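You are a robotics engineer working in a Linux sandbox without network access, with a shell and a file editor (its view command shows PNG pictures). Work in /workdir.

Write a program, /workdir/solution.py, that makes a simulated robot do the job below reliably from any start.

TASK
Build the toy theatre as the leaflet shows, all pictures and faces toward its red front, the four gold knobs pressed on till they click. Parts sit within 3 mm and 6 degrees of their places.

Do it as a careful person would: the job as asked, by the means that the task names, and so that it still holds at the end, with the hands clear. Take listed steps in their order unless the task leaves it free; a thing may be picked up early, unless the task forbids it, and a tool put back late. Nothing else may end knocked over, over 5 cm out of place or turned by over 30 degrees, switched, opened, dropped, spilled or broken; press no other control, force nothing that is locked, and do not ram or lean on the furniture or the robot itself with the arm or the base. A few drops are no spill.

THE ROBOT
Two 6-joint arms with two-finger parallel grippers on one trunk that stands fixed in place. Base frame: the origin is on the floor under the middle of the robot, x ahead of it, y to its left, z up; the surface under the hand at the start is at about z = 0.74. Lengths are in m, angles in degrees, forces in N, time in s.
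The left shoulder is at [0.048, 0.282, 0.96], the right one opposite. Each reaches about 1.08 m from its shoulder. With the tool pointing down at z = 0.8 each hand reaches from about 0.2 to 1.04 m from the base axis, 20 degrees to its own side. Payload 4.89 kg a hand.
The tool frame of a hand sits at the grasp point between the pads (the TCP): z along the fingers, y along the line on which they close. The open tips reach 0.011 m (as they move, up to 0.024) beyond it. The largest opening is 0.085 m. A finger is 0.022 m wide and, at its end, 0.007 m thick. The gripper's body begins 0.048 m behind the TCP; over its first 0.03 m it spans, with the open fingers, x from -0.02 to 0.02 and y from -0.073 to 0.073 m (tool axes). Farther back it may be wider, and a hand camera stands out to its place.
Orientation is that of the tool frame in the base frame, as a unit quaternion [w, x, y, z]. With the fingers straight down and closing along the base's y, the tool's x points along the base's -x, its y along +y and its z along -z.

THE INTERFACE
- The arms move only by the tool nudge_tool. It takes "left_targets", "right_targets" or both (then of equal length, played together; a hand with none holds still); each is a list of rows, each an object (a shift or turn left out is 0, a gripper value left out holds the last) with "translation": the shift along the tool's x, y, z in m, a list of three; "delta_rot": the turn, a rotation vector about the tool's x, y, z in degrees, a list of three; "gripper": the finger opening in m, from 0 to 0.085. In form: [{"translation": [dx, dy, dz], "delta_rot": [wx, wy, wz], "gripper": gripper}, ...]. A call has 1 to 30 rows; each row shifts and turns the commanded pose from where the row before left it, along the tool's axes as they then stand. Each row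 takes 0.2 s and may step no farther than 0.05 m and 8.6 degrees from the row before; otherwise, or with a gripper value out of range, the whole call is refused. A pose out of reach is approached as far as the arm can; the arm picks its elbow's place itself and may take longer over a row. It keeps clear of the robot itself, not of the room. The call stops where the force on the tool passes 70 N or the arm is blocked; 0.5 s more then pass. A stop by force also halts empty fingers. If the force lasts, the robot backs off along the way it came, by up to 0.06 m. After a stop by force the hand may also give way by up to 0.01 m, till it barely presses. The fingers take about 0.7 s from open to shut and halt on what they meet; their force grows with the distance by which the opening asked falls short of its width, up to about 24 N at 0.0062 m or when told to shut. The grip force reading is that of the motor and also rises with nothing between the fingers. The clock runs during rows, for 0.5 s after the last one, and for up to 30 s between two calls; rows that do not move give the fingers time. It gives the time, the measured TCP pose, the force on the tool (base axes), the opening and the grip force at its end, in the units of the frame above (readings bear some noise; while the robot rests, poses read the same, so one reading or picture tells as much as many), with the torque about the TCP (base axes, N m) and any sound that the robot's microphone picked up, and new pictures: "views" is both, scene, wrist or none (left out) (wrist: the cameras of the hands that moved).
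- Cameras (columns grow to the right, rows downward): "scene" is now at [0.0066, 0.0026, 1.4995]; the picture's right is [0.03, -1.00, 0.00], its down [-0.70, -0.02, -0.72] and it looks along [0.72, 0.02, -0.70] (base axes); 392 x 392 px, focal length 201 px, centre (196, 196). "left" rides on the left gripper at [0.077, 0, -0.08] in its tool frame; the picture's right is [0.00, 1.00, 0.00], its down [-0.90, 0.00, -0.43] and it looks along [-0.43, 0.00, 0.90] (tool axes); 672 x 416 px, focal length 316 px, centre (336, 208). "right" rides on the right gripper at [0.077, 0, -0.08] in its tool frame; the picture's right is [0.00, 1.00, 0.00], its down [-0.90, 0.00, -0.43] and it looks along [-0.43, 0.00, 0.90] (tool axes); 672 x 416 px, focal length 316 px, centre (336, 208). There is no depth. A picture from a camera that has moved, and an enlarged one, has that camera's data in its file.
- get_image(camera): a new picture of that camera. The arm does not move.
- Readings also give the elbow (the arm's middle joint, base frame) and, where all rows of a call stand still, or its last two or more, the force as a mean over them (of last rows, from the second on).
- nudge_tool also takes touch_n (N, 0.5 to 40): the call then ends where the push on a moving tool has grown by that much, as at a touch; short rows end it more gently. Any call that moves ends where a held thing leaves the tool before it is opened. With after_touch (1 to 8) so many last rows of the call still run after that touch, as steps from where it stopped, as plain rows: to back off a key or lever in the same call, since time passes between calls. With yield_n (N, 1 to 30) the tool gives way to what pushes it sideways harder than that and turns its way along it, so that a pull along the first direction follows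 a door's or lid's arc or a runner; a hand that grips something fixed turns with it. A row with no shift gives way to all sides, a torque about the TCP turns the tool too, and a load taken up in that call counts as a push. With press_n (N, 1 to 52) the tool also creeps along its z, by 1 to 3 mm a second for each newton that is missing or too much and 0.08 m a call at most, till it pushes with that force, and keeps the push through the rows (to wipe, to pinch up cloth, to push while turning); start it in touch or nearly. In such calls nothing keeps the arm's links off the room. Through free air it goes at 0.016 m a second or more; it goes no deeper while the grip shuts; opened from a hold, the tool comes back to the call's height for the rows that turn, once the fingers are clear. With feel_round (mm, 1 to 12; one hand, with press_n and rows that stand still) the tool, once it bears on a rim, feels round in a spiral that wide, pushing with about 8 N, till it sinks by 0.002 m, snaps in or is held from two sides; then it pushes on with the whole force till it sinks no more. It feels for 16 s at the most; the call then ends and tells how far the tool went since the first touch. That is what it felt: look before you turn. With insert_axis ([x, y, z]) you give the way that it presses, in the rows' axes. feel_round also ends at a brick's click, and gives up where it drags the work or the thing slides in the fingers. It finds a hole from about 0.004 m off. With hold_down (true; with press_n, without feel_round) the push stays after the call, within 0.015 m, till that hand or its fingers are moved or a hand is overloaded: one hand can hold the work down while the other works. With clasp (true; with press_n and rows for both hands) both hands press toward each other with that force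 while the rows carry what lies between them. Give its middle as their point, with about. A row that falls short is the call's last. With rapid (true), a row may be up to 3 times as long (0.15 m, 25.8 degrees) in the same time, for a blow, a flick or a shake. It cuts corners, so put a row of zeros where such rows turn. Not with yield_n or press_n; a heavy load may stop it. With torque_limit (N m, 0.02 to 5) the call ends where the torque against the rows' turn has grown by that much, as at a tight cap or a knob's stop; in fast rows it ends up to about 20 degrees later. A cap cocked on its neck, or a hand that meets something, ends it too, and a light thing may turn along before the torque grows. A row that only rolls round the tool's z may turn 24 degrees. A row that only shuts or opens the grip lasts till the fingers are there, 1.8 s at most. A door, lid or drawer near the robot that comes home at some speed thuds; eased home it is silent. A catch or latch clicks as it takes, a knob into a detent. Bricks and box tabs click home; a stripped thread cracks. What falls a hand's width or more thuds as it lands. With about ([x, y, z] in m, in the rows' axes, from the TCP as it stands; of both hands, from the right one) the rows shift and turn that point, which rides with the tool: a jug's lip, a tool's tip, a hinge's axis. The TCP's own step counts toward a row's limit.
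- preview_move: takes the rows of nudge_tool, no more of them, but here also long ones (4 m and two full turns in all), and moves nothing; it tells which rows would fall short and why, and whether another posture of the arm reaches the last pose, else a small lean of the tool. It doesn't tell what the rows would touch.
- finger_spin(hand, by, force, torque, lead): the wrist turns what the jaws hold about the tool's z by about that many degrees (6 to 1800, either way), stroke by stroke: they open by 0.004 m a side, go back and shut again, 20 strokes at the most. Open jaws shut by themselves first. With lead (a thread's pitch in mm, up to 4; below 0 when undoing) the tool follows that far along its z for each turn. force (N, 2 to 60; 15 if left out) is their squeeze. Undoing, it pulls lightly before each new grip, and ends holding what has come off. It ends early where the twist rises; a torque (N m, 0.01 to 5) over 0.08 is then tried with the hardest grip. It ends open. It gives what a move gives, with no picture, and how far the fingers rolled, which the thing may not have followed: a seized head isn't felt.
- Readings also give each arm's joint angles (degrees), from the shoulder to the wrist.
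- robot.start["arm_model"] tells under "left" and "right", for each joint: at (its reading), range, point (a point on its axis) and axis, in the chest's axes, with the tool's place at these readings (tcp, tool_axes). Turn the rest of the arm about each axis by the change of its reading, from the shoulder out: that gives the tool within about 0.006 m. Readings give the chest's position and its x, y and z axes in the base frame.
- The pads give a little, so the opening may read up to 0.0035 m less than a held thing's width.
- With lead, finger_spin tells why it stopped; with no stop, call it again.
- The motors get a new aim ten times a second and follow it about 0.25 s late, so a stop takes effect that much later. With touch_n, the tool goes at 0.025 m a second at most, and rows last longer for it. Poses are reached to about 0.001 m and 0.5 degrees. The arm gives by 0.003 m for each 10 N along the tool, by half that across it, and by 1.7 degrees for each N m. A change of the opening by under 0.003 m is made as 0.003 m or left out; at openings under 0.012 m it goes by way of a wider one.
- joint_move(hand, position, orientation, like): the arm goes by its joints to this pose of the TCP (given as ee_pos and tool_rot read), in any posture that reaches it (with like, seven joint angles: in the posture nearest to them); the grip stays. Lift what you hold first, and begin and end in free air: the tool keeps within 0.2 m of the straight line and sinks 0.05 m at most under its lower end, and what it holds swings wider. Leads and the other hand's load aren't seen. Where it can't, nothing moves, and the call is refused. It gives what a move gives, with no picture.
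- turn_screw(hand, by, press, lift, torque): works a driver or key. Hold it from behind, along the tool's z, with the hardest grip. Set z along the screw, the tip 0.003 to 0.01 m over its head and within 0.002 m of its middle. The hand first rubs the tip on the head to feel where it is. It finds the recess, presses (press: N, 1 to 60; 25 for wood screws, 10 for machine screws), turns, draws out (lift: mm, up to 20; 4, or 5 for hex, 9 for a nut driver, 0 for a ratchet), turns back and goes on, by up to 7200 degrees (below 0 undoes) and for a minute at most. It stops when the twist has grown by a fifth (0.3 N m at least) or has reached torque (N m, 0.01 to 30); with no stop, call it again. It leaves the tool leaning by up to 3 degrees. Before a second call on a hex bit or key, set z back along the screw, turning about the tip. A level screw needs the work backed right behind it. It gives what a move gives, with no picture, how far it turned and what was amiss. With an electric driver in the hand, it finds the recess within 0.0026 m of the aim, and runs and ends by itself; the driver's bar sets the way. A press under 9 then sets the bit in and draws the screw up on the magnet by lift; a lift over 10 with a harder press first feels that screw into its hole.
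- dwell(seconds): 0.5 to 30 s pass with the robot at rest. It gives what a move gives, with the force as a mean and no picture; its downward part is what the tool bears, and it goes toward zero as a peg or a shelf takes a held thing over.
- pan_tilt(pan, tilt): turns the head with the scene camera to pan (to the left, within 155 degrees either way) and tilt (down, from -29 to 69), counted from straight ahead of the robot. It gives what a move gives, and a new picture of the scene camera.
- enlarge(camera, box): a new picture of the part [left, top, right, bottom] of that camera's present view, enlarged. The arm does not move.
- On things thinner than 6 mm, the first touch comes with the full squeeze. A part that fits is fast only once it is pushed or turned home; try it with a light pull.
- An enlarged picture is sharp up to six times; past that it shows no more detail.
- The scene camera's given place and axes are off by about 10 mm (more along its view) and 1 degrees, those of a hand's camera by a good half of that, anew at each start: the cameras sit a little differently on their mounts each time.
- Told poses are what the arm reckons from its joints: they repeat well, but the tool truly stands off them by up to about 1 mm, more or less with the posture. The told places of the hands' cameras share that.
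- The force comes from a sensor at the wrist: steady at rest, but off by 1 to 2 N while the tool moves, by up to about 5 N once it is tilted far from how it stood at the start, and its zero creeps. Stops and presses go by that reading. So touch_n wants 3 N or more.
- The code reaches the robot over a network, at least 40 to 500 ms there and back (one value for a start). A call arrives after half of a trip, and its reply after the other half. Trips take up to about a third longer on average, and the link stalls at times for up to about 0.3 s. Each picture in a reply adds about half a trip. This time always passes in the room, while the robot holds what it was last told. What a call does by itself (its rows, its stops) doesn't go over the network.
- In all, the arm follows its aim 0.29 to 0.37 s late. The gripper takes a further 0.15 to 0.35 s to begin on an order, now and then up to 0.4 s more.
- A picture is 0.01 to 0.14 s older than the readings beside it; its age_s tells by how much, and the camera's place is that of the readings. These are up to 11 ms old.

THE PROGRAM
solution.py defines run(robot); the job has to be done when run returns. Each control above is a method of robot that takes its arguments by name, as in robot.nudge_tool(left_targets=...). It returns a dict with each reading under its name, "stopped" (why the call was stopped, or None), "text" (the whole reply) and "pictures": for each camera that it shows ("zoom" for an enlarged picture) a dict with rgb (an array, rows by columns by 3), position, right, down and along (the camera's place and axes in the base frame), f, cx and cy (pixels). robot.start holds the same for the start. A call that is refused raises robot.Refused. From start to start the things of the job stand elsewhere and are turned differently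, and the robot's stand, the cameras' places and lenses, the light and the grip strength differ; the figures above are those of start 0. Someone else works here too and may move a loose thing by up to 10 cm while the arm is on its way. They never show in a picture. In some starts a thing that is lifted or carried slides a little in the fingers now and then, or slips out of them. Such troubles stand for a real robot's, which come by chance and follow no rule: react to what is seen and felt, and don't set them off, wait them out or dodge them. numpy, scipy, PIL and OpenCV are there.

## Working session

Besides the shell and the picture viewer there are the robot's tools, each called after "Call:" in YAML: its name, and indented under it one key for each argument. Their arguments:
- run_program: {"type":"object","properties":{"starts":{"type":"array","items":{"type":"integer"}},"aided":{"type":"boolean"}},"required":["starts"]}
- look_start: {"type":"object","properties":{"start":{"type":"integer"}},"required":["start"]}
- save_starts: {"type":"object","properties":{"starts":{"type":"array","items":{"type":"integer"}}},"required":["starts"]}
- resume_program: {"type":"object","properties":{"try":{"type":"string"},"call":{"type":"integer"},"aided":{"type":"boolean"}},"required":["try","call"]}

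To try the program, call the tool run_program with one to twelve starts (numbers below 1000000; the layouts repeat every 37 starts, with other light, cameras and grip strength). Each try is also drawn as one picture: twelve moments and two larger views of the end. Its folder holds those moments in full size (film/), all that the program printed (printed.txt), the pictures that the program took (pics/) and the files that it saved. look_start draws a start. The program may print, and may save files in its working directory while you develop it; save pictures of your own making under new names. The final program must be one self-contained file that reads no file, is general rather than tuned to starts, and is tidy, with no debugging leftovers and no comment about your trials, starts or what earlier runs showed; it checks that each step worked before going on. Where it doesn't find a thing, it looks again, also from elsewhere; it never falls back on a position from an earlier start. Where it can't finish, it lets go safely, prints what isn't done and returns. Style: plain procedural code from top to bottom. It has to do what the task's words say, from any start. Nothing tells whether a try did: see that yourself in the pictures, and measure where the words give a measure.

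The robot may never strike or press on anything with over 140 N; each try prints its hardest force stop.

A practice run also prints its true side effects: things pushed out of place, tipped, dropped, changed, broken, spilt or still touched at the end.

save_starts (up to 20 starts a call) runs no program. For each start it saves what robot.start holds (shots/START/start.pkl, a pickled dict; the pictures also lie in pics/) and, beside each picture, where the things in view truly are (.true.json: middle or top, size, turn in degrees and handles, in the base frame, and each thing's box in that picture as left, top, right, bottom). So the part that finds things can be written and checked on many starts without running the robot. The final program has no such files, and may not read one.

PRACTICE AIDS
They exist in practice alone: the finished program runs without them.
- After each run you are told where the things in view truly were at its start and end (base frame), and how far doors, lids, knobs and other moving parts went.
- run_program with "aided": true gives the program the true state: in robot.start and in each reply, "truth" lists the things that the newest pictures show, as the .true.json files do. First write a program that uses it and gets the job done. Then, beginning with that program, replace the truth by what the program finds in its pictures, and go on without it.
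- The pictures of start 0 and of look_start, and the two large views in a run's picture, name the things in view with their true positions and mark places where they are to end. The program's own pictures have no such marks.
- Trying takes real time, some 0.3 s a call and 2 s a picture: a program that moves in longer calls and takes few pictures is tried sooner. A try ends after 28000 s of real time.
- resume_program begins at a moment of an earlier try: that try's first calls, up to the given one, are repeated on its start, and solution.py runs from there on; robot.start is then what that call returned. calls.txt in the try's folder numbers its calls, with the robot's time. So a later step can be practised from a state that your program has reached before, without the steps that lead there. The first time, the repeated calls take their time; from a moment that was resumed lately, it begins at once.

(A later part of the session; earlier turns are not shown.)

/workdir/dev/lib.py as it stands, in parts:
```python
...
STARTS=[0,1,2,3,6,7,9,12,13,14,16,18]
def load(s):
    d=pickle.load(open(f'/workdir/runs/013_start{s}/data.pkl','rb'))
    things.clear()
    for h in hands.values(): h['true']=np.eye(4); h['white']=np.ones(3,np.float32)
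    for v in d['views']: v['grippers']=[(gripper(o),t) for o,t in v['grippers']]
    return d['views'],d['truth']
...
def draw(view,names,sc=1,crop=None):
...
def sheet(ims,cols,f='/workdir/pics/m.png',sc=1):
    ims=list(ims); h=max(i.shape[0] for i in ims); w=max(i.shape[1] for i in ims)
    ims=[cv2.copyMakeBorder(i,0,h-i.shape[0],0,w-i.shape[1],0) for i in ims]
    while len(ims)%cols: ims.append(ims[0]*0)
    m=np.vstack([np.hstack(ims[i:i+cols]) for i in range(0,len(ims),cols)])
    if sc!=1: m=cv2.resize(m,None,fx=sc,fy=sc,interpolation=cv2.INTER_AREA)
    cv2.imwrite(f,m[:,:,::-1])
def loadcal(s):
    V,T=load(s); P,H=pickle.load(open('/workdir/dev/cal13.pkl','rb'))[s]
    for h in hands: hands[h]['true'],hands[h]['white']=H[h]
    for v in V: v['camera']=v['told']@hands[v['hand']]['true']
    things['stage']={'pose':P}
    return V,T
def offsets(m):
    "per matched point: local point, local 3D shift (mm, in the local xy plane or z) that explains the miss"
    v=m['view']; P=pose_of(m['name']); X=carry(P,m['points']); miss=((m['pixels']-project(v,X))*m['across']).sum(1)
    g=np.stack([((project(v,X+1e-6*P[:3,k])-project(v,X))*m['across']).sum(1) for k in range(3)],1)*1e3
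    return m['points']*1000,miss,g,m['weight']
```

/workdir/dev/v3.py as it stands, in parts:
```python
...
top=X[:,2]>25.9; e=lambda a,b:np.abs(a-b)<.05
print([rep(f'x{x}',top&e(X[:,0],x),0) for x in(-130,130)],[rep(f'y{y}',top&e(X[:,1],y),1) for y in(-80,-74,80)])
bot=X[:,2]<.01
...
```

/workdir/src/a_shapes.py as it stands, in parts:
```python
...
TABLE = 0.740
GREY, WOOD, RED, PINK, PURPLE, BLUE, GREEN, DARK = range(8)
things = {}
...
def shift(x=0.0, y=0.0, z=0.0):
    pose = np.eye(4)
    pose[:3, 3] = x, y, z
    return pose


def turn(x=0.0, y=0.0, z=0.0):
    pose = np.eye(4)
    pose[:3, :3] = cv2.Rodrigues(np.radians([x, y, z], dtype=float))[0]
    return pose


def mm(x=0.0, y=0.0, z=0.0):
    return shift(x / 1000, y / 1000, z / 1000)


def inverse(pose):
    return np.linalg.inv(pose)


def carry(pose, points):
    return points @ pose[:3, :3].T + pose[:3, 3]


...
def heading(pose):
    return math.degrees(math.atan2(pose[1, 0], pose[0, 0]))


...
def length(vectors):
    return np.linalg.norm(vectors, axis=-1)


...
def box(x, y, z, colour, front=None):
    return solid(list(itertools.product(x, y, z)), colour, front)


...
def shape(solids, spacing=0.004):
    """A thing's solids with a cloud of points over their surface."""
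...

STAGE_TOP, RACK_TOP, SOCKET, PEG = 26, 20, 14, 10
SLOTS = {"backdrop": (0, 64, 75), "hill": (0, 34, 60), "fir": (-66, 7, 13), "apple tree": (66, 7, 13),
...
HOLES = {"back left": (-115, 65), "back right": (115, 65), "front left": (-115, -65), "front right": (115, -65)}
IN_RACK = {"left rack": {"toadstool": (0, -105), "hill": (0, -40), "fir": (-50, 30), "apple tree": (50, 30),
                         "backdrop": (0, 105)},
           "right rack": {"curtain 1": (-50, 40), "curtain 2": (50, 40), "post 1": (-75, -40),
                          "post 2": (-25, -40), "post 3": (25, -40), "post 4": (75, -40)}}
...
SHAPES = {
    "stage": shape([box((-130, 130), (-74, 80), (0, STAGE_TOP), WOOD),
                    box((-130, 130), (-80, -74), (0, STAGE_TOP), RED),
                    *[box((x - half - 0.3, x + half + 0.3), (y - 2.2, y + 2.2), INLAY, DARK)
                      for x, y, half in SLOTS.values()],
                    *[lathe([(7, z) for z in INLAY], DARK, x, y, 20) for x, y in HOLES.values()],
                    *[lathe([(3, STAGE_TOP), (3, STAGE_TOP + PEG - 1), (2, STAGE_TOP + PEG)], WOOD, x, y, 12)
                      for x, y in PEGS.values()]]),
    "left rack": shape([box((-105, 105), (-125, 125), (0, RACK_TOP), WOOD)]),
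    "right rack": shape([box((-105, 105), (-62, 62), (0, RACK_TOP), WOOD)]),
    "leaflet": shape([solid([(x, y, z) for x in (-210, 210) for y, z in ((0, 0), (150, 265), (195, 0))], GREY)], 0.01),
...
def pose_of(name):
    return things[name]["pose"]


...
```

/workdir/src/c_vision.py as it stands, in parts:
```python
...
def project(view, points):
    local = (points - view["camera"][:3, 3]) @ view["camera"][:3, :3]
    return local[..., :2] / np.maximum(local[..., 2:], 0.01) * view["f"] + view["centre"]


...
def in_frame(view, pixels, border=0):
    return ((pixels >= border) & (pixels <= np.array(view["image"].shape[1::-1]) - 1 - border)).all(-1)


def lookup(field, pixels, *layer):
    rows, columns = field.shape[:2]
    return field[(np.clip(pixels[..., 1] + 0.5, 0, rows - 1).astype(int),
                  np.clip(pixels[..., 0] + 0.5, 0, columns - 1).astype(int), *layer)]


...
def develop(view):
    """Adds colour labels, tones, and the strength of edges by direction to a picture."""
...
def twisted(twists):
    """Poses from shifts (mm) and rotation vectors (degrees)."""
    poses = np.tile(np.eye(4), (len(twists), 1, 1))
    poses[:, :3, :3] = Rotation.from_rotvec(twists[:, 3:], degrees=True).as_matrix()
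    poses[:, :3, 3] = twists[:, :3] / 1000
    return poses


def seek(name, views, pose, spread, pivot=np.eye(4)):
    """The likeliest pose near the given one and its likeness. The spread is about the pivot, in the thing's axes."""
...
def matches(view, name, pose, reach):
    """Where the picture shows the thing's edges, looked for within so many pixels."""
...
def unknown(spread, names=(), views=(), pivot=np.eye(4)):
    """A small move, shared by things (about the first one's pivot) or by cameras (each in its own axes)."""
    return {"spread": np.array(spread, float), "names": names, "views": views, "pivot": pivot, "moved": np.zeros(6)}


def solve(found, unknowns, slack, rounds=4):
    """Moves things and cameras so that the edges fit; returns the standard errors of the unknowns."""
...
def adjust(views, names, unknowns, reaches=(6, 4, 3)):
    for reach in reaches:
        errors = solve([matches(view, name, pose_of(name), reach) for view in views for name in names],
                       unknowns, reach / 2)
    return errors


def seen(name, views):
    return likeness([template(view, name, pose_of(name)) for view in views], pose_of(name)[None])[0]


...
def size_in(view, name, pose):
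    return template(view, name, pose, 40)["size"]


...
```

```bash
cd /workdir/dev; sed -i 's/(-74, 80), (0, STAGE_TOP), WOOD/(-73, 80), (0, STAGE_TOP), WOOD/; s/(-80, -74), (0, STAGE_TOP), RED/(-80, -73), (0, STAGE_TOP), RED/; s/box((x - half - 0.3, x + half + 0.3), (y - 2.2, y + 2.2), INLAY, DARK)/box((x - half - 0.2, x + half + 0.2), (y - 2, y + 2), INLAY, DARK)/; s/lathe(\[(7, z) for z in INLAY\]/lathe([(6.8, z) for z in INLAY]/' ../src/a_shapes.py; sed -i 's/-80,-74,80/-80,-73,80/; s/y-2.2/y-2/; s/y+2.2/y+2/; s/h-.3/h-.2/; s/h+.3/h+.2/' v3.py; python3 v2.py >/dev/null; python3 v3.py; cat t3.py | head -30
```

```text
per view dev [-0.004  0.04  -0.235 -0.    -0.017 -0.003] [0.751 0.694 0.549 0.112 0.119 0.071]
rms px 0.32779772844392635 0.12441556155434068
['x-130:+0.04', 'x130:-0.04'] ['y-80:+0.08', 'y-73:-0.02', 'y80:-0.09']
foot ['x-130:+0.13', 'x130:-0.13'] ['y-80:+0.11', 'y80:-0.27']
backdrop y-:+0.09 y+:+0.09 x-:-0.07 x+:+0.01
hill y-:+0.03 y+:+0.00 x-:-0.04 x+:-0.04
fir y-:+0.01 y+:-0.06 x-:-0.00 x+:-0.15
apple tree y-:-0.01 y+:-0.05 x-:+0.11 x+:+0.01
toadstool y-:-0.03 y+:-0.13 x-:+0.13 x+:-0.02
left curtain y-:-0.18 y+:-0.16 x-:-0.10 x+:-0.16
right curtain y-:-0.16 y+:-0.18 x-:+0.18 x+:+0.12
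back left [-0.217  0.078 -0.112] 1257
back right [ 0.206  0.127 -0.111] 1333
front left [-0.218 -0.188 -0.084] 993
front right [ 0.215 -0.184 -0.081] 1044
green doll [-0.    -0.099 -0.543] 781
wizard [-0.127  0.074 -0.539] 745
queen [-0.037  0.04  -0.536] 820
from vis0 import *
import sys
slots=np.array([[0,62,151,5],[0,32,121,5],[-66,5,27,5],[66,5,27,5],[58,-26,19,5],[-83,-64,35,5],[83,-64,35,5]],float)
holes=np.array([[-115,63,15],[115,63,15],[-115,-67,15],[115,-67,15]],float)
def model(sl,ho):
    P=[];N=[]
    for k,(x,y,l,w) in enumerate(sl):
        for s in(-1,1):
            for t in np.linspace(-.38,.38,7): P.append([[x+t*l,y+s*w/2,0],[1,0,0]]);N.append([0,s,0])
            for t in (-.05,.05): P.append([[x+s*l/2,y+t*w,0],[0,1,0]]);N.append([s,0,0])
    for k,(x,y,d) in enumerate(ho):
        for a in np.arange(16)*np.pi/8: P.append([[x+d/2*np.cos(a),y+d/2*np.sin(a),0],[-np.sin(a),np.cos(a),0]]);N.append([np.cos(a),np.sin(a),0])
    P=np.array(P,float); P[:,0]/=1000
    return P,np.array(N,float)
def blobs(pic,c,o,R):
    im=rect(pic,c,o,R[:,0],R[:,1],0.34,0.24,0.0005); g=im[...,0].astype(np.float32)
    bg=cv2.medianBlur(im[...,0],41).astype(np.float32)
    n,l,st,ce=cv2.connectedComponentsWithStats((g<0.6*bg).astype(np.uint8))
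    return np.array([[ce[i,0]/2-170,120-ce[i,1]/2,st[i,2]/2,st[i,3]/2] for i in range(1,n) if st[i,4]>120])
out={}
for h in('left','right'):
    pics=[load(f'../runs/005_start0/{h}_st{z}{i}.pkl') for z in('','z') for i in range(7)]
    o=np.array([0.707,0.018,0.766]);R=Rz(-96); obs=[]
    feats=[(x,y,l,w) for x,y,l,w in slots]+[(x,y,d,d) for x,y,d in holes]
    for j,pic in enumerate(pics[:7]):
        c=camof(pic); b=blobs(pic,c,o,R)
        for k,f in enumerate(feats):
            d=np.hypot(b[:,0]-f[0],b[:,1]-f[1]); i=d.argmin()
            if d[i]<20 and abs(b[i,2]-f[2])<0.1*f[2]+3 and abs(b[i,3]-f[3])<3.5: obs.append((j,k,proj(c,o+R@np.r_[b[i,:2]/1000,0])))
    def res(x):
```

```bash
cd /workdir/dev; sed -i 's/\[(3, STAGE_TOP), (3, STAGE_TOP + PEG - 1), (2, STAGE_TOP + PEG)\]/[(2.6, STAGE_TOP), (2.6, STAGE_TOP + PEG)]/' ../src/a_shapes.py
cat >> lib.py <<'E'
NAMES={'toadstool flat':'toadstool','hill flat':'hill','fir tree flat':'fir','apple tree flat':'apple tree','castle backdrop':'backdrop','curtain flat':'curtain','theatre post':'post','star gable':'gable','back bar':'back bar','post knob':'knob','theatre stage':'stage'}
def kind_true(t):
    if t['name']=='peg doll': return {55:'queen',64:'wizard',52:'green doll'}[round(max(t['size'])*1000)]
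    return NAMES.get(t['name'])
def from_truth(T):
    n={}
    for t in T:
        k=kind_true(t)
        if k is None or k=='stage': continue
        name=k
        if k in('curtain','post','knob'): n[k]=n.get(k,0)+1; name=f'{k} {n[k]}'
        things[name]={'pose':shift(*t['centre'])@turn(z=t['yaw'])@shift(*-SHAPES[k]['middle'])}
    things['left rack']={'pose':pose_of('hill')@mm(0,40,-6)}
    c=np.mean([pose_of(f'post {i}')[:3,3] for i in (1,2,3,4)],0)
    things['right rack']={'pose':shift(c[0],c[1],TABLE)@turn(z=heading(pose_of('post 1')))@mm(0,40,0)}
def ortho(V,z,x0=.2,x1=1.35,y0=-.75,y1=.75,res=.002):
    P=np.stack(np.meshgrid(np.arange(x1,x0,-res),np.arange(y1,y0,-res),[z],indexing='ij'),-1)[:,:,0]
    acc=0;W=1e-6
    for v in V:
        p=project(v,P); w=in_frame(v,p)*(lookup(develop(v)['labels'],p)!=DARK)*((v['camera'][2,3]-z)/length(P-v['camera'][:3,3]))**12
        acc=acc+cv2.remap(v['image'],p.astype(np.float32),None,1)*w[...,None]; W=W+w
    return (acc/W[...,None]).astype(np.uint8)
E
cat > v4.py <<'E'
from lib import *
ims=[];R={'left rack':[],'right rack':[]}
for s in STARTS:
    V,T=loadcal(s); from_truth(T)
    for n in R:
        P=pose_of(n); Q,sc=seek(n,V,P,(8,8,0,0,0,1)); things[n]['pose']=Q
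        adjust(V,[n],[unknown((5,5,0,0,0,1),[n])],(8,6,4)); D=inverse(P)@pose_of(n)
        print(s,n,(D[:2,3]*1000).round(1),round(heading(D),1),round(sc,2),end='  | ')
        R[n]+=[offsets(m) for m in (matches(v,n,pose_of(n),8) for v in V) if m]
    print()
    if s in(0,2,6,9,14,16): ims.append(ortho(V[:6],TABLE))
for n in R:
    X,miss,g,w=(np.concatenate(a) for a in zip(*R[n]))
    def rep(sel,ax):
        sel=sel&(w>.2)&(np.abs(g[:,ax])>.3)
        return round(float(np.median(miss[sel]/g[sel,ax])),1) if sel.sum()>10 else None
    for lv in(X[:,2]>19.9,X[:,2]<.1):
        print(n,[rep(lv&(np.abs(X[:,a]-f(X[:,a]))<.01),a) for a in(0,1) for f in(np.min,np.max)])
sheet(ims,3,sc=.75)
E
python3 v4.py
```

```text
0 left rack [-2.1  1.6] -0.1 0.95  | 0 right rack [1.6 1.3] -0.3 0.95  | 
1 left rack [ 1.1 -1. ] -0.1 0.94  | 1 right rack [-0.2 -1.4] -0.0 0.94  | 
2 left rack [ 0.1 -0.8] -0.1 0.96  | 2 right rack [ 0.9 -0.3] 0.4 0.96  | 
3 left rack [2.1 0.1] -0.2 0.95  | 3 right rack [ 0.5 -1.4] 0.1 0.94  | 
6 left rack [-4.   0.7] -0.1 0.89  | 6 right rack [3.6 2.4] 0.5 0.89  | 
7 left rack [0.2 1.6] 0.3 0.93  | 7 right rack [ 1.9 -0.6] -0.5 0.95  | 
9 left rack [-3.5  0.9] 0.7 0.89  | 9 right rack [ 7.  -1.7] 0.4 0.85  | 
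12 left rack [-2.3 -1.1] -0.3 0.96  | 12 right rack [0.8 2.3] 0.5 0.96  | 
13 left rack [-0.8 -0.3] 0.3 0.97  | 13 right rack [ 0.2 -0.3] 0.4 0.97  | 
14 left rack [-2.6  1.8] 0.2 0.86  | 14 right rack [6.7 3.9] -0.4 0.81  | 
16 left rack [-4.2  0.1] -0.1 0.93  | 16 right rack [0.4 1.5] 0.5 0.93  | 
18 left rack [-0.4  0.4] -0.4 0.96  | 18 right rack [-1.2 -1.1] 0.7 0.96  | 
left rack [1.3, 1.1, -0.3, -0.3]
left rack [None, -0.8, 0.9, -2.0]
right rack [-1.4, -1.3, -1.2, -0.1]
right rack [0.5, None, 0.7, -0.5]
```

View /workdir/pics/m.png

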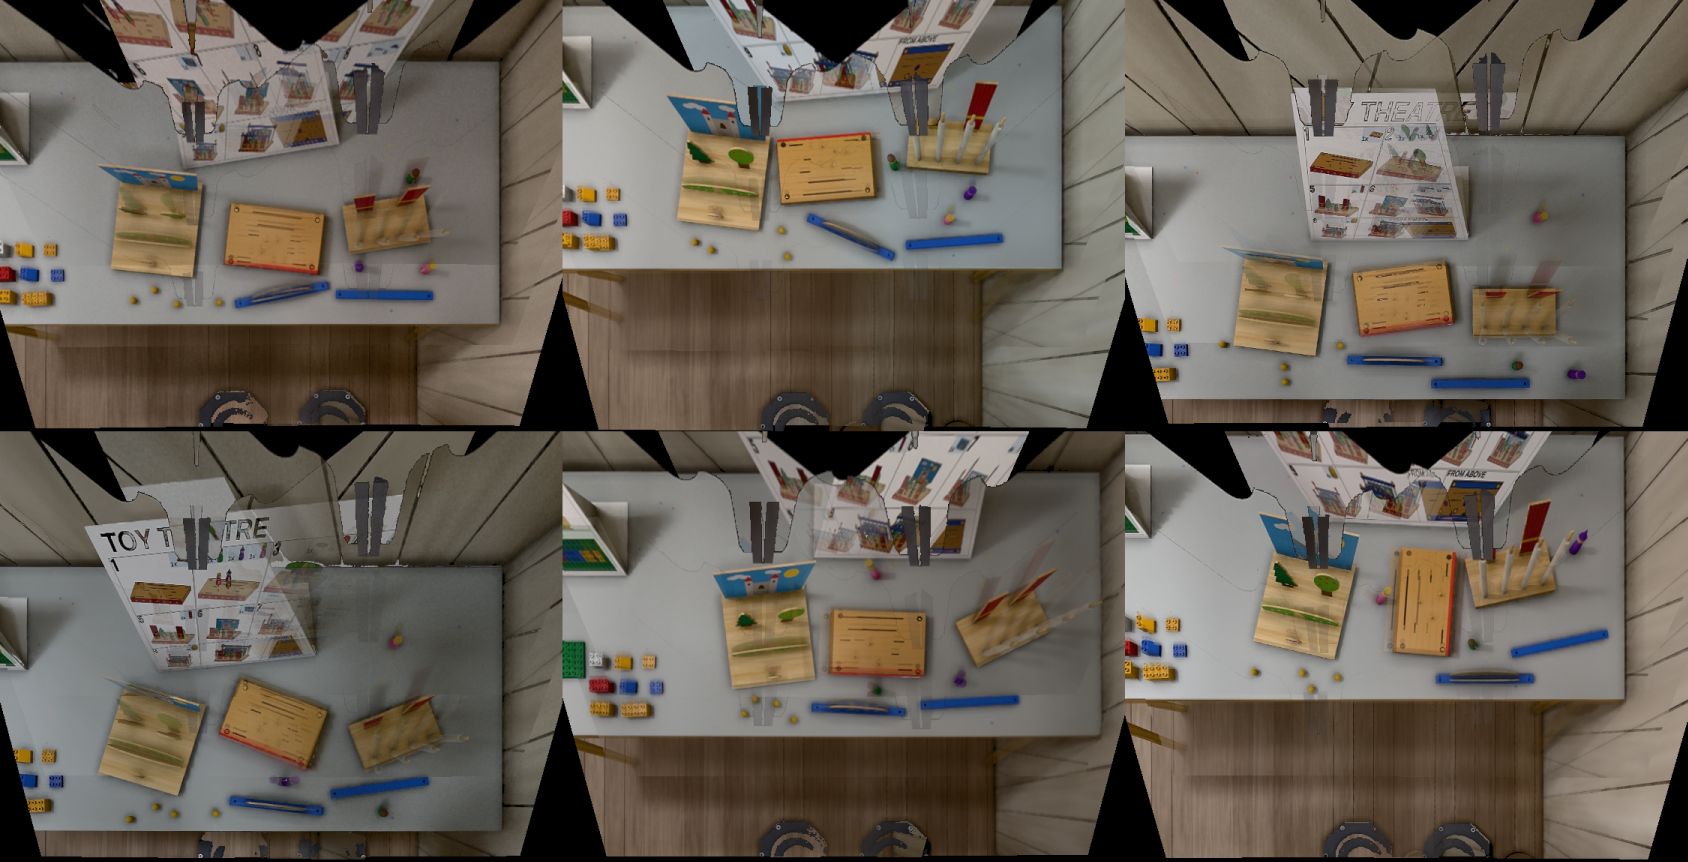

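```bash
cd /workdir/dev; cat > v5.py <<'E'
from lib import *
Z={'left rack':[],'right rack':[]}
for s in STARTS[:6]:
    V,T=loadcal(s); from_truth(T)
    for n in Z:
        adjust(V,[n],[unknown((5,5,5,0,0,1),[n])],(8,6,4,3)); Z[n].append(pose_of(n)[2,3]*1000-740)
print({k:np.round(v,1) for k,v in Z.items()})
V,T=loadcal(6)
# leaflet foot from the ortho of start 6
im=ortho(V[:6],TABLE,.6,.9,-.25,.35,.001)
P=shift(0.712,0.045,TABLE)@turn(z=-90)
ims=[im]
sl=math.hypot(150,265)
for v in (V[2],V[4],V[5]):
    U,W=np.meshgrid(np.arange(-230,230,.8),np.arange(330,-20,-.8))
    X=carry(P,np.stack([U,W*150/sl,W*265/sl],-1)/1000)
    ims.append(cv2.remap(v['image'],project(v,X).astype(np.float32),None,1))
sheet(ims,2)
E
python3 v5.py
```

```text
{'left rack': array([ 0.8, -3.5, -0.4, -3.3,  4. , -2.5]), 'right rack': array([ 2.1, -3.3, -0.3, -4.1,  4.6, -3.8])}
```

View /workdir/pics/m.png

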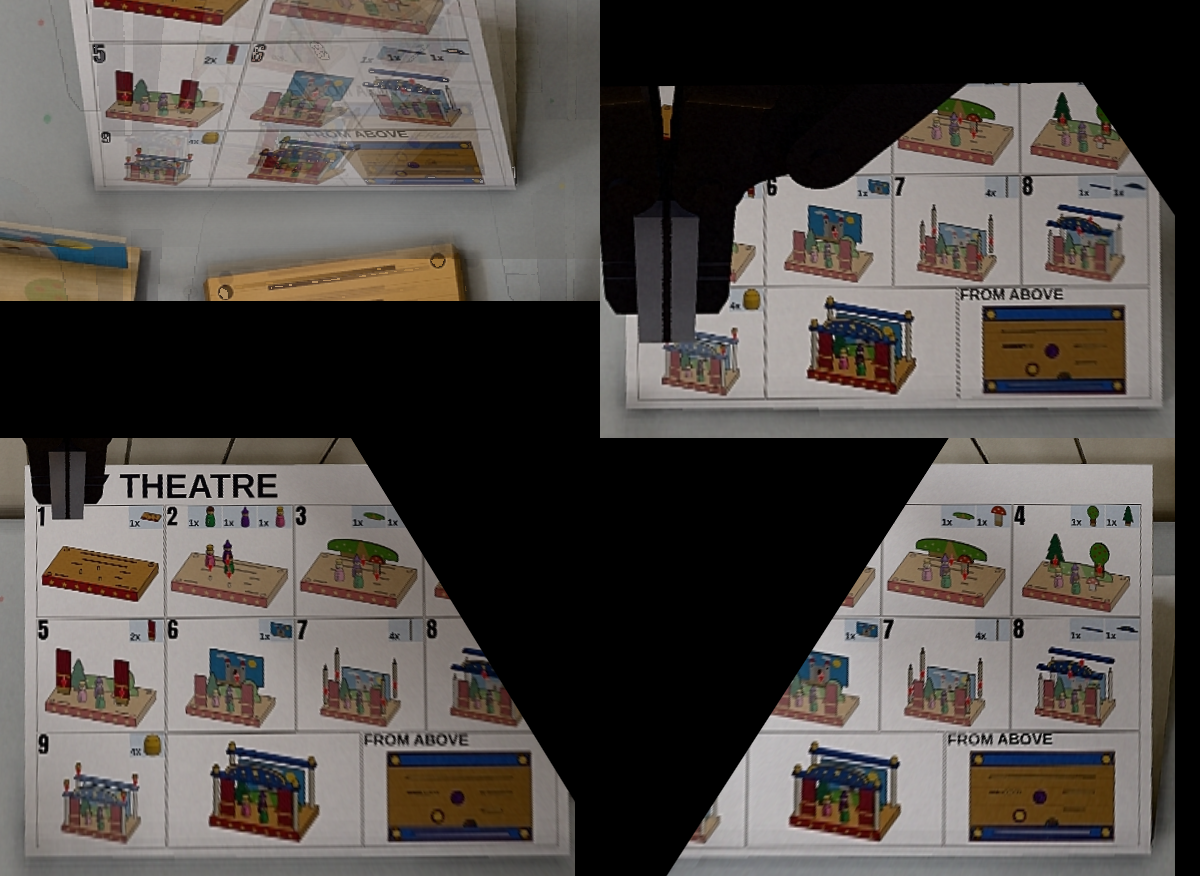

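```bash
cd /workdir/dev; python3 - <<'E'
from lib import *
import collections
D=collections.defaultdict(set)
for s in STARTS:
    V,T=load(s)
    for t in T: D[t['name']].add((tuple(t['size']),tuple(t['foot_top_z'])))
for k,v in D.items(): print(k,sorted(v)[:6],len(v))
V,T=loadcal(6); from_truth(T); a=[draw(v,[n for n in things if n!='stage']) for v in (V[6],V[10])]
V,T=loadcal(3); from_truth(T); a+=[draw(v,[n for n in things if n!='stage']) for v in (V[6],V[10])]
sheet(a,2)
E
```

```text
theatre stage [((0.26, 0.16, 0.036), (0.74, 0.776))] 1
toadstool flat [((0.038, 0.004, 0.055), (0.746, 0.801))] 1
hill flat [((0.19, 0.004, 0.054), (0.746, 0.8))] 1
fir tree flat [((0.056, 0.004, 0.11), (0.746, 0.857))] 1
apple tree flat [((0.056, 0.004, 0.108), (0.746, 0.854))] 1
castle backdrop [((0.19, 0.004, 0.124), (0.746, 0.87))] 1
curtain flat [((0.04, 0.004, 0.132), (0.746, 0.878))] 1
peg doll [((0.024, 0.024, 0.052), (0.74, 0.792)), ((0.024, 0.024, 0.055), (0.74, 0.795)), ((0.024, 0.024, 0.064), (0.74, 0.804))] 3
theatre post [((0.014, 0.014, 0.163), (0.746, 0.909))] 1
star gable [((0.254, 0.022, 0.052), (0.74, 0.792))] 1
back bar [((0.254, 0.022, 0.01), (0.74, 0.75))] 1
post knob [((0.018, 0.018, 0.02), (0.74, 0.76))] 1
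```

View /workdir/pics/m.png

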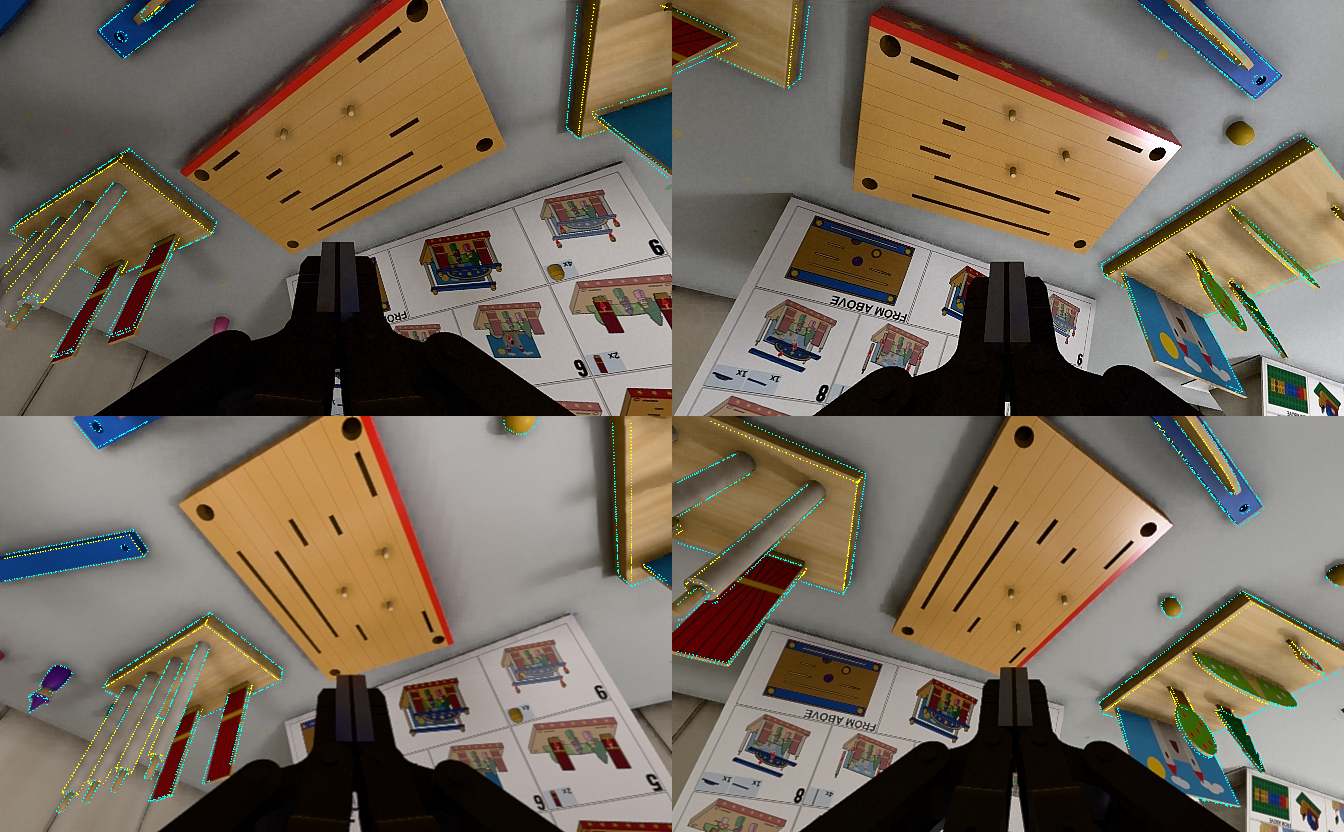

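```bash
cd /workdir/dev; cat > v6.py <<'E'
from lib import *
for s in STARTS:
    V,T=loadcal(s); from_truth(T); o=f'{s:2d}'
    for n,d in (('left rack',[-105,105,-125,125,20]),('right rack',[-105,105,-62,62,20])):
        d=np.array(d,float)
        for reach in (10,8,6,4,3,3):
            SHAPES[n]=shape([box(d[:2],d[2:4],(0,d[4]),WOOD)],0.05)
            X,miss,g,w=(np.concatenate(a) for a in zip(*[offsets(m) for m in (matches(v,n,pose_of(n),reach) for v in V) if m]))
            u=(X[:,0]-d[0])/(d[1]-d[0]); t=(X[:,1]-d[2])/(d[3]-d[2])
            A=np.c_[g[:,0]*(1-u),g[:,0]*u,g[:,1]*(1-t),g[:,1]*t,g[:,2]*X[:,2]/d[4],(g[:,1]*X[:,0]-g[:,0]*X[:,1])*np.pi/180]
            W=w/(1+(miss/reach*2)**2)**2
            x=np.linalg.solve(A.T*W@A+np.eye(6)*.01,A.T@(W*miss)); d+=x[:5]; things[n]['pose']=pose_of(n)@turn(z=x[5])
        o+=f' {d.round(1)} {np.median(np.abs(miss[w>.2])):.2f}'
    print(o)
E
python3 v6.py
```

```text
 0 [-106.6  102.2 -123.4  127.1   18.2] 0.55 [-102.8  106.4  -61.1   64.2   18.4] 0.53
 1 [-104.5  105.7 -126.2  123.7   16.6] 0.23 [-104.9  105.5  -63.1   61.7   16. ] 0.30
 2 [-104.6  104.7 -125.8  124.    18.7] 0.39 [-103.7  106.   -61.9   62.6   17.7] 0.43
 3 [-103.2  106.6 -124.7  124.6   16.8] 0.26 [-104.2  106.2  -62.8   62.4   15.7] 0.29
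 6 [-105.1  104.6 -122.8  125.5   23.9] 0.46 [-101.2  106.9  -61.6   64.7   19.6] 0.70
 7 [-104.7  104.8 -123.1  126.    17.7] 0.41 [-102.8  107.1  -61.9   63.9   16.1] 0.32
 9 [-104.7  104.8 -123.1  125.2   23.7] 0.73 [-102.8  107.5  -63.8   60.3   23.9] 0.69
12 [-106.9  102.2 -126.2  124.1   18.6] 0.62 [-103.7  105.4  -59.5   65.3   18.1] 0.62
13 [-105.6  103.9 -125.3  124.5   18.3] 0.44 [-104.5  105.3  -62.4   62.4   17.7] 0.41
14 [-105.2  104.1 -123.3  125.6   24.6] 0.84 [-101.3  107.1  -62.4   65.2   22.5] 1.10
16 [-107.3  102.2 -125.2  125.2   21.1] 0.64 [-104.5  106.4  -60.7   64.    19.8] 0.72
18 [-106.1  104.1 -124.5  125.9   16.7] 0.37 [-105.7  103.7  -62.6   62.3   16.9] 0.46
```

```bash
cd /workdir/dev; sed -i 's/STAGE_TOP, RACK_TOP, SOCKET, PEG = 26, 20, 14, 10/STAGE_TOP, RACK_TOP, SOCKET, PEG = 26, 16, 14, 10/; s/(-62, 62), (0, RACK_TOP)/(-62.5, 62.5), (0, RACK_TOP)/' ../src/a_shapes.py
cat > v7.py <<'E'
from lib import *
for s in STARTS:
    V,T=loadcal(s); P=pose_of('stage'); F=[]
    for v in V:
        things['stage']['pose']=P
        if size_in(v,'stage',P)<100: continue
        adjust([v],['stage'],[unknown((6,6,6,1.5,1.5,2),['stage'])],(4,3))
        if seen('stage',[v])>.55: F.append(matches(v,'stage',pose_of('stage'),3))
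    o=f'{s:2d}'
    for h in hands:
        M=[m for m in F if m['view']['hand']==h]
        def res(x,use):
            x=x*use; S=P@twisted(np.array([[x[0],x[1],x[2],0,0,x[3]]]))[0]; C=twisted(x[None,4:10])[0]; r=[]
            for m in M:
                v=m['view']; L=carry(inverse(v['camera']@C)@S,m['points']); u=L[:,:2]/L[:,2:]
                p=u*(1+x[11]/100*(u**2).sum(1,keepdims=True))*v['f']*(1+x[10]/100)+v['centre']+x[12:14]
                r.append(((p-m['pixels'])*m['across']).sum(1)*np.sqrt(m['weight']))
            return np.concatenate(r+[x*.01])
        for use in ([1,1,0]+[1]*7+[0,0,0,0],[1,1,0]+[1]*7+[1,1,1,1]):
            r=least_squares(res,np.zeros(14),args=(np.array(use),),loss='soft_l1',f_scale=.5)
            o+=f' {np.median(np.abs(r.fun)):.2f}'
        o+=f" f{M[0]['view']['f']:.1f} {r.x[10:].round(1)} |"
    print(o)
E
python3 v7.py; cat ../shots/9/pics/000_left.json
```

```text
 0 0.21 0.20 f316.3 [-0.5 -0.3 -0.5  1.3] | 0.28 0.25 f316.3 [ 0.3 -0.2 -0.3  2.5] |
 1 0.12 0.12 f316.3 [ 0.8 -0.4 -0.1  1.4] | 0.14 0.13 f316.3 [ 0.9 -0.2  0.6  2.4] |
 2 0.19 0.18 f316.3 [-0.4 -0.3 -0.6 -0. ] | 0.18 0.18 f316.3 [ 0.  -0.1 -0.1  0.9] |
 3 0.15 0.13 f316.3 [ 0.9  0.  -0.9 -0.2] | 0.15 0.14 f316.3 [ 1.6 -0.2  1.2  0.9] |
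 6 0.29 0.31 f316.3 [-0.8  0.2 -0.2  1.4] | 0.32 0.31 f316.3 [-1.5 -0.3 -1.2  2.2] |
 7 0.13 0.15 f316.3 [ 0.5 -0.1  0.4  1.6] | 0.16 0.16 f316.3 [-0.2  0.3  0.4  0.3] |
 9 0.29 0.27 f316.3 [-3.7  0.1 -0.5  0.5] | 0.27 0.27 f316.3 [ 0.8 -0.3  0.3  2.9] |
12 0.31 0.29 f316.3 [-1.3 -0.4  0.7  0.4] | 0.34 0.30 f316.3 [0.9 0.2 2.5 0.9] |
13 0.17 0.16 f316.3 [ 0.  -0.4  0.2  1.7] | 0.18 0.16 f316.3 [ 0.3 -0.2  0.4  2.3] |
14 0.36 0.34 f316.3 [ 0.9  0.4 -1.5  3.1] | 0.34 0.32 f316.3 [-0.9 -0.9 -2.7  1.9] |
16 0.23 0.21 f316.3 [-1.  -0.1 -0.3  2. ] | 0.28 0.25 f316.3 [-1.8  0.  -0.5  1.2] |
18 0.14 0.13 f316.3 [ 0.7 -0.2 -0.7  0.3] | 0.19 0.16 f316.3 [-0.  -0.4 -0.   1.5] |
{"position": [0.4635, 0.1507, 1.1172], "right": [-0.0033, 1.0, -0.0033], "down": [0.9028, 0.0044, 0.43], "along": [0.4301, -0.0015, -0.9028], "f": 316.3, "cx": 336.0, "cy": 208.0, "age_s": 0.087}
```

```bash
cd /workdir/dev; sed -i 's/^for s in STARTS:/for s in map(int,sys.argv[1:]):/' v3.py; python3 v3.py 1 | head -13;  python3 v3.py 9 | head -13; python3 v3.py 14 | head -13; python3 - <<'E'
from lib import *
a=[]
for s in (1,14):
    V,T=loadcal(s); from_truth(T)
    a+=[draw(V[8],['stage'],3,(800,500)),draw(V[10],['left rack'],3,(800,500))]
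sheet(a,2)
E
```

```text
per view dev [-0.006 -0.046 -0.089  0.011 -0.061  0.012] [0.568 0.545 0.198 0.096 0.075 0.049]
rms px 0.23207809190911588 0.10055261850102717
['x-130:+0.05', 'x130:-0.10'] ['y-80:+0.01', 'y-73:-0.01', 'y80:-0.07']
foot ['x-130:--', 'x130:--'] ['y-80:--', 'y80:--']
backdrop y-:+0.12 y+:+0.00 x-:-- x+:--
hill y-:+0.08 y+:-0.05 x-:+0.02 x+:--
fir y-:+0.05 y+:-0.07 x-:-- x+:-0.12
apple tree y-:+0.04 y+:-0.06 x-:-- x+:--
toadstool y-:-0.03 y+:-0.14 x-:-- x+:--
left curtain y-:-0.15 y+:-0.11 x-:-- x+:-0.14
right curtain y-:-0.10 y+:-0.16 x-:-- x+:--
back left [-0.092  0.008 -0.126] 133
back right [ 0.316 -0.024 -0.196] 108
per view dev [ 0.135 -0.058 -0.122 -0.027 -0.1   -0.008] [0.767 1.026 0.235 0.087 0.161 0.076]
rms px 0.48633986345520913 0.1311130970690585
['x-130:+0.07', 'x130:-0.05'] ['y-80:+0.04', 'y-73:+0.05', 'y80:-0.19']
foot ['x-130:--', 'x130:-0.05'] ['y-80:+0.03', 'y80:--']
backdrop y-:+0.02 y+:+0.14 x-:-0.20 x+:--
hill y-:-0.02 y+:+0.07 x-:+0.03 x+:--
fir y-:-0.05 y+:+0.01 x-:-- x+:+0.01
apple tree y-:-0.07 y+:+0.09 x-:-- x+:--
toadstool y-:-0.11 y+:-0.08 x-:-- x+:--
left curtain y-:-0.20 y+:-0.07 x-:-0.37 x+:-0.12
right curtain y-:-0.19 y+:-0.12 x-:+0.17 x+:--
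back left [-0.165  0.068 -0.054] 74
back right [0.124 0.102 0.054] 94
per view dev [ 0.217 -0.028 -0.902 -0.048 -0.055 -0.095] [1.337 1.379 0.831 0.141 0.196 0.12 ]
rms px 0.4337226953590278 0.1484010219543773
['x-130:+0.09', 'x130:-0.13'] ['y-80:+0.09', 'y-73:-0.04', 'y80:-0.16']
foot ['x-130:--', 'x130:--'] ['y-80:+0.13', 'y80:--']
backdrop y-:+0.12 y+:+0.03 x-:-- x+:--
hill y-:+0.11 y+:-0.05 x-:-- x+:--
fir y-:+0.11 y+:-0.07 x-:-- x+:-0.42
apple tree y-:+0.03 y+:-0.11 x-:-- x+:-0.17
toadstool y-:+0.03 y+:-0.23 x-:-- x+:-0.00
left curtain y-:+0.00 y+:-0.17 x-:-- x+:--
right curtain y-:-0.04 y+:-0.28 x-:+0.01 x+:--
back left [-0.072  0.14  -0.417] 75
back right [-0.092  0.552 -0.129] 60
```

View /workdir/pics/m.png

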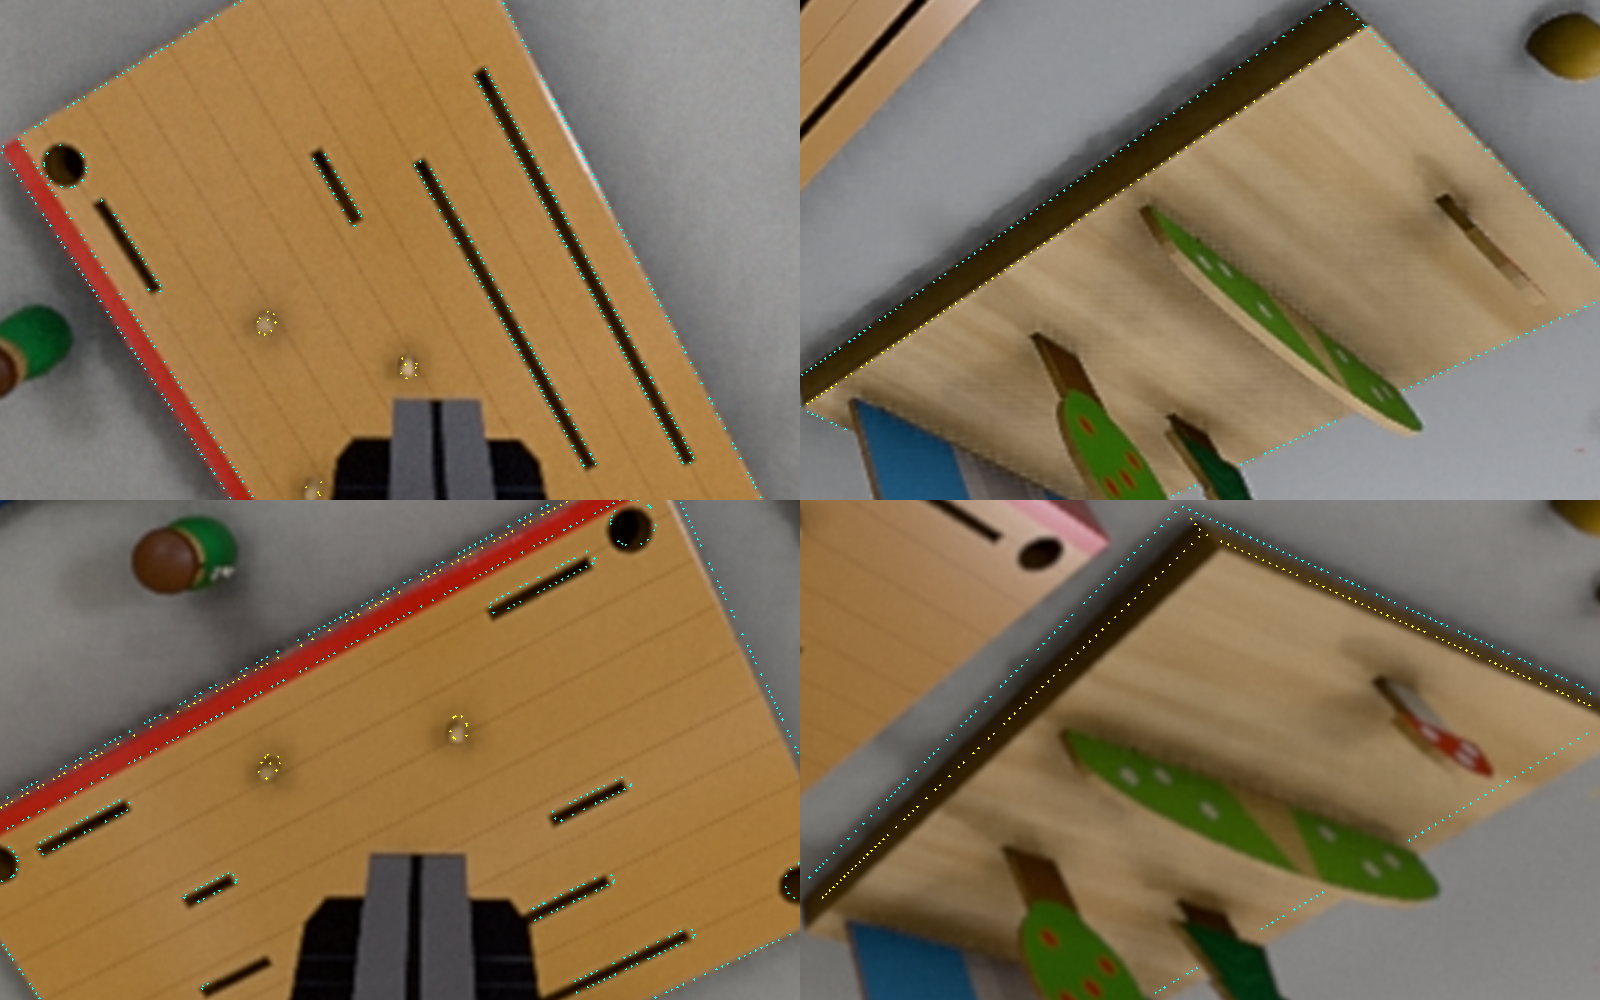

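```bash
cd /workdir/dev; cat > v8.py <<'E'
from lib import *
for s in STARTS:
    V,T=loadcal(s); P=pose_of('stage'); F=[]
    for v in V:
        things['stage']['pose']=P
        if size_in(v,'stage',P)<100: continue
        adjust([v],['stage'],[unknown((6,6,6,1.5,1.5,2),['stage'])],(4,3))
        if seen('stage',[v])>.55: F.append(matches(v,'stage',pose_of('stage'),3))
    things['stage']['pose']=P
    for v in V: v['camera']=v['told']
    mounts=[unknown((10,10,10,1,1,1),views=[v for v in V if v['hand']==h]) for h in hands]; u=unknown((30,30,30,2,2,5),['stage'])
    for sl in (100,5,1.5): solve(F,[u,*mounts],sl)
    r=np.concatenate([((m['pixels']-project(m['view'],carry(pose_of('stage'),m['points'])))*m['across']).sum(1) for m in F])
    tr=[x for x in T if x['name']=='theatre stage'][0]
    st=pickle.load(open(f'../shots/{s}/start.pkl','rb'))
    print(s,u['moved'][2:5].round(2),((pose_of('stage')[:2,3]-tr['centre'][:2])*1000).round(1),'res %.2f'%np.median(np.abs(r)),[m['moved'].round(1) for m in mounts],st['chest position'])
E
python3 v8.py
```

```text
0 [-1.91 -0.2  -0.07] [ 1.6 -0.1] res 0.25 [array([ -2.7,   5.6, -14.3,  -0.3,   0.2,  -0.4]), array([1.6, 1.8, 9.5, 0.2, 0.1, 0.6])] [-0.0001, -0.0001, 0.96]
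1 [ 0.79  0.06 -0.08] [-0.5 -0.5] res 0.27 [array([-4.5,  3.7, -1.5, -0.1,  0. , -0.7]), array([-1.5, -1.9,  4.5, -0.5,  0.2,  0. ])] [0.0001, 0.0001, 0.9599]
2 [-1.11  0.16 -0.03] [-0.9 -0.6] res 0.26 [array([-0.9,  0.7, -9.6,  0.7,  0.1,  0.5]), array([-6.3,  0.2, -0.4, -0.1, -0.1,  0.7])] [0.0001, -0.0001, 0.9602]
3 [ 2.18 -0.01  0.01] [ 0.3 -0.7] res 0.21 [array([-5.5, -3.1, -3.9,  0.3, -0.1, -0.1]), array([ -2.8,  -4. , -15.8,  -0.5,  -0. ,   0.2])] [-0.0, -0.0002, 0.96]
6 [-4.97 -0.2  -0.04] [ 1.3 -0. ] res 0.25 [array([-0.4,  3.3,  5.9, -0.6, -0.3, -0.3]), array([-1.6,  0.1, 11.5,  0.9,  0.5,  0.4])] [0.0001, 0.0001, 0.9599]
7 [ 0.74  0.16 -0.24] [ 0.2 -1.4] res 0.31 [array([ 2.1,  0.8, -2.3, -0.1,  0.7,  0.1]), array([-0.5,  3.6,  4.6,  0. , -0.4,  0.1])] [-0.0002, 0.0001, 0.9599]
9 [-6.64 -0.01 -0.2 ] [-0.1 -1.7] res 0.38 [array([-2.8,  3.5, -1.4,  0.1, -0.3,  0.1]), array([ 3.2, -2.1, 10.5, -0.1, -0.1, -0.4])] [0.0, 0.0, 0.9599]
12 [-3.54 -0.07 -0.12] [0.4 0.4] res 0.28 [array([ 0.1, -6.2,  2.9,  0.3,  0.4, -0.2]), array([ 2.4, -1.8, -8.1,  0.3, -0.3, -0.3])] [0.0002, -0.0, 0.96]
13 [-0.78  0.17  0.06] [-0.8 -0. ] res 0.21 [array([ 8.2, -2.3,  2.7, -0. , -0.2, -0.5]), array([ 3.9, -3.7,  4. , -0.1,  0.3,  0.9])] [0.0002, -0.0, 0.96]
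14 [-7.05  0.13  0.22] [0.7 0.7] res 0.47 [array([ 1.5,  1.7,  7.6,  0.6, -0.4, -0.4]), array([-2.3,  2. ,  7.3,  0.3, -0.2, -0.6])] [-0.0001, 0.0001, 0.9601]
16 [-4.52  0.05  0.02] [-0.4  1.1] res 0.19 [array([-4.7,  3.2,  1.7, -0.3, -0.2, -0.1]), array([-4.1, -1.8,  4.9,  0.3, -0.3,  0.2])] [-0.0002, -0.0003, 0.96]
18 [-0.66  0.22  0.02] [-0.5  0.7] res 0.25 [array([ 0.9, -2.9, -2.2, -0.1,  0.4,  0.3]), array([10.5,  0.2,  5. ,  0.3, -0. ,  0.1])] [0.0, -0.0, 0.96]
```

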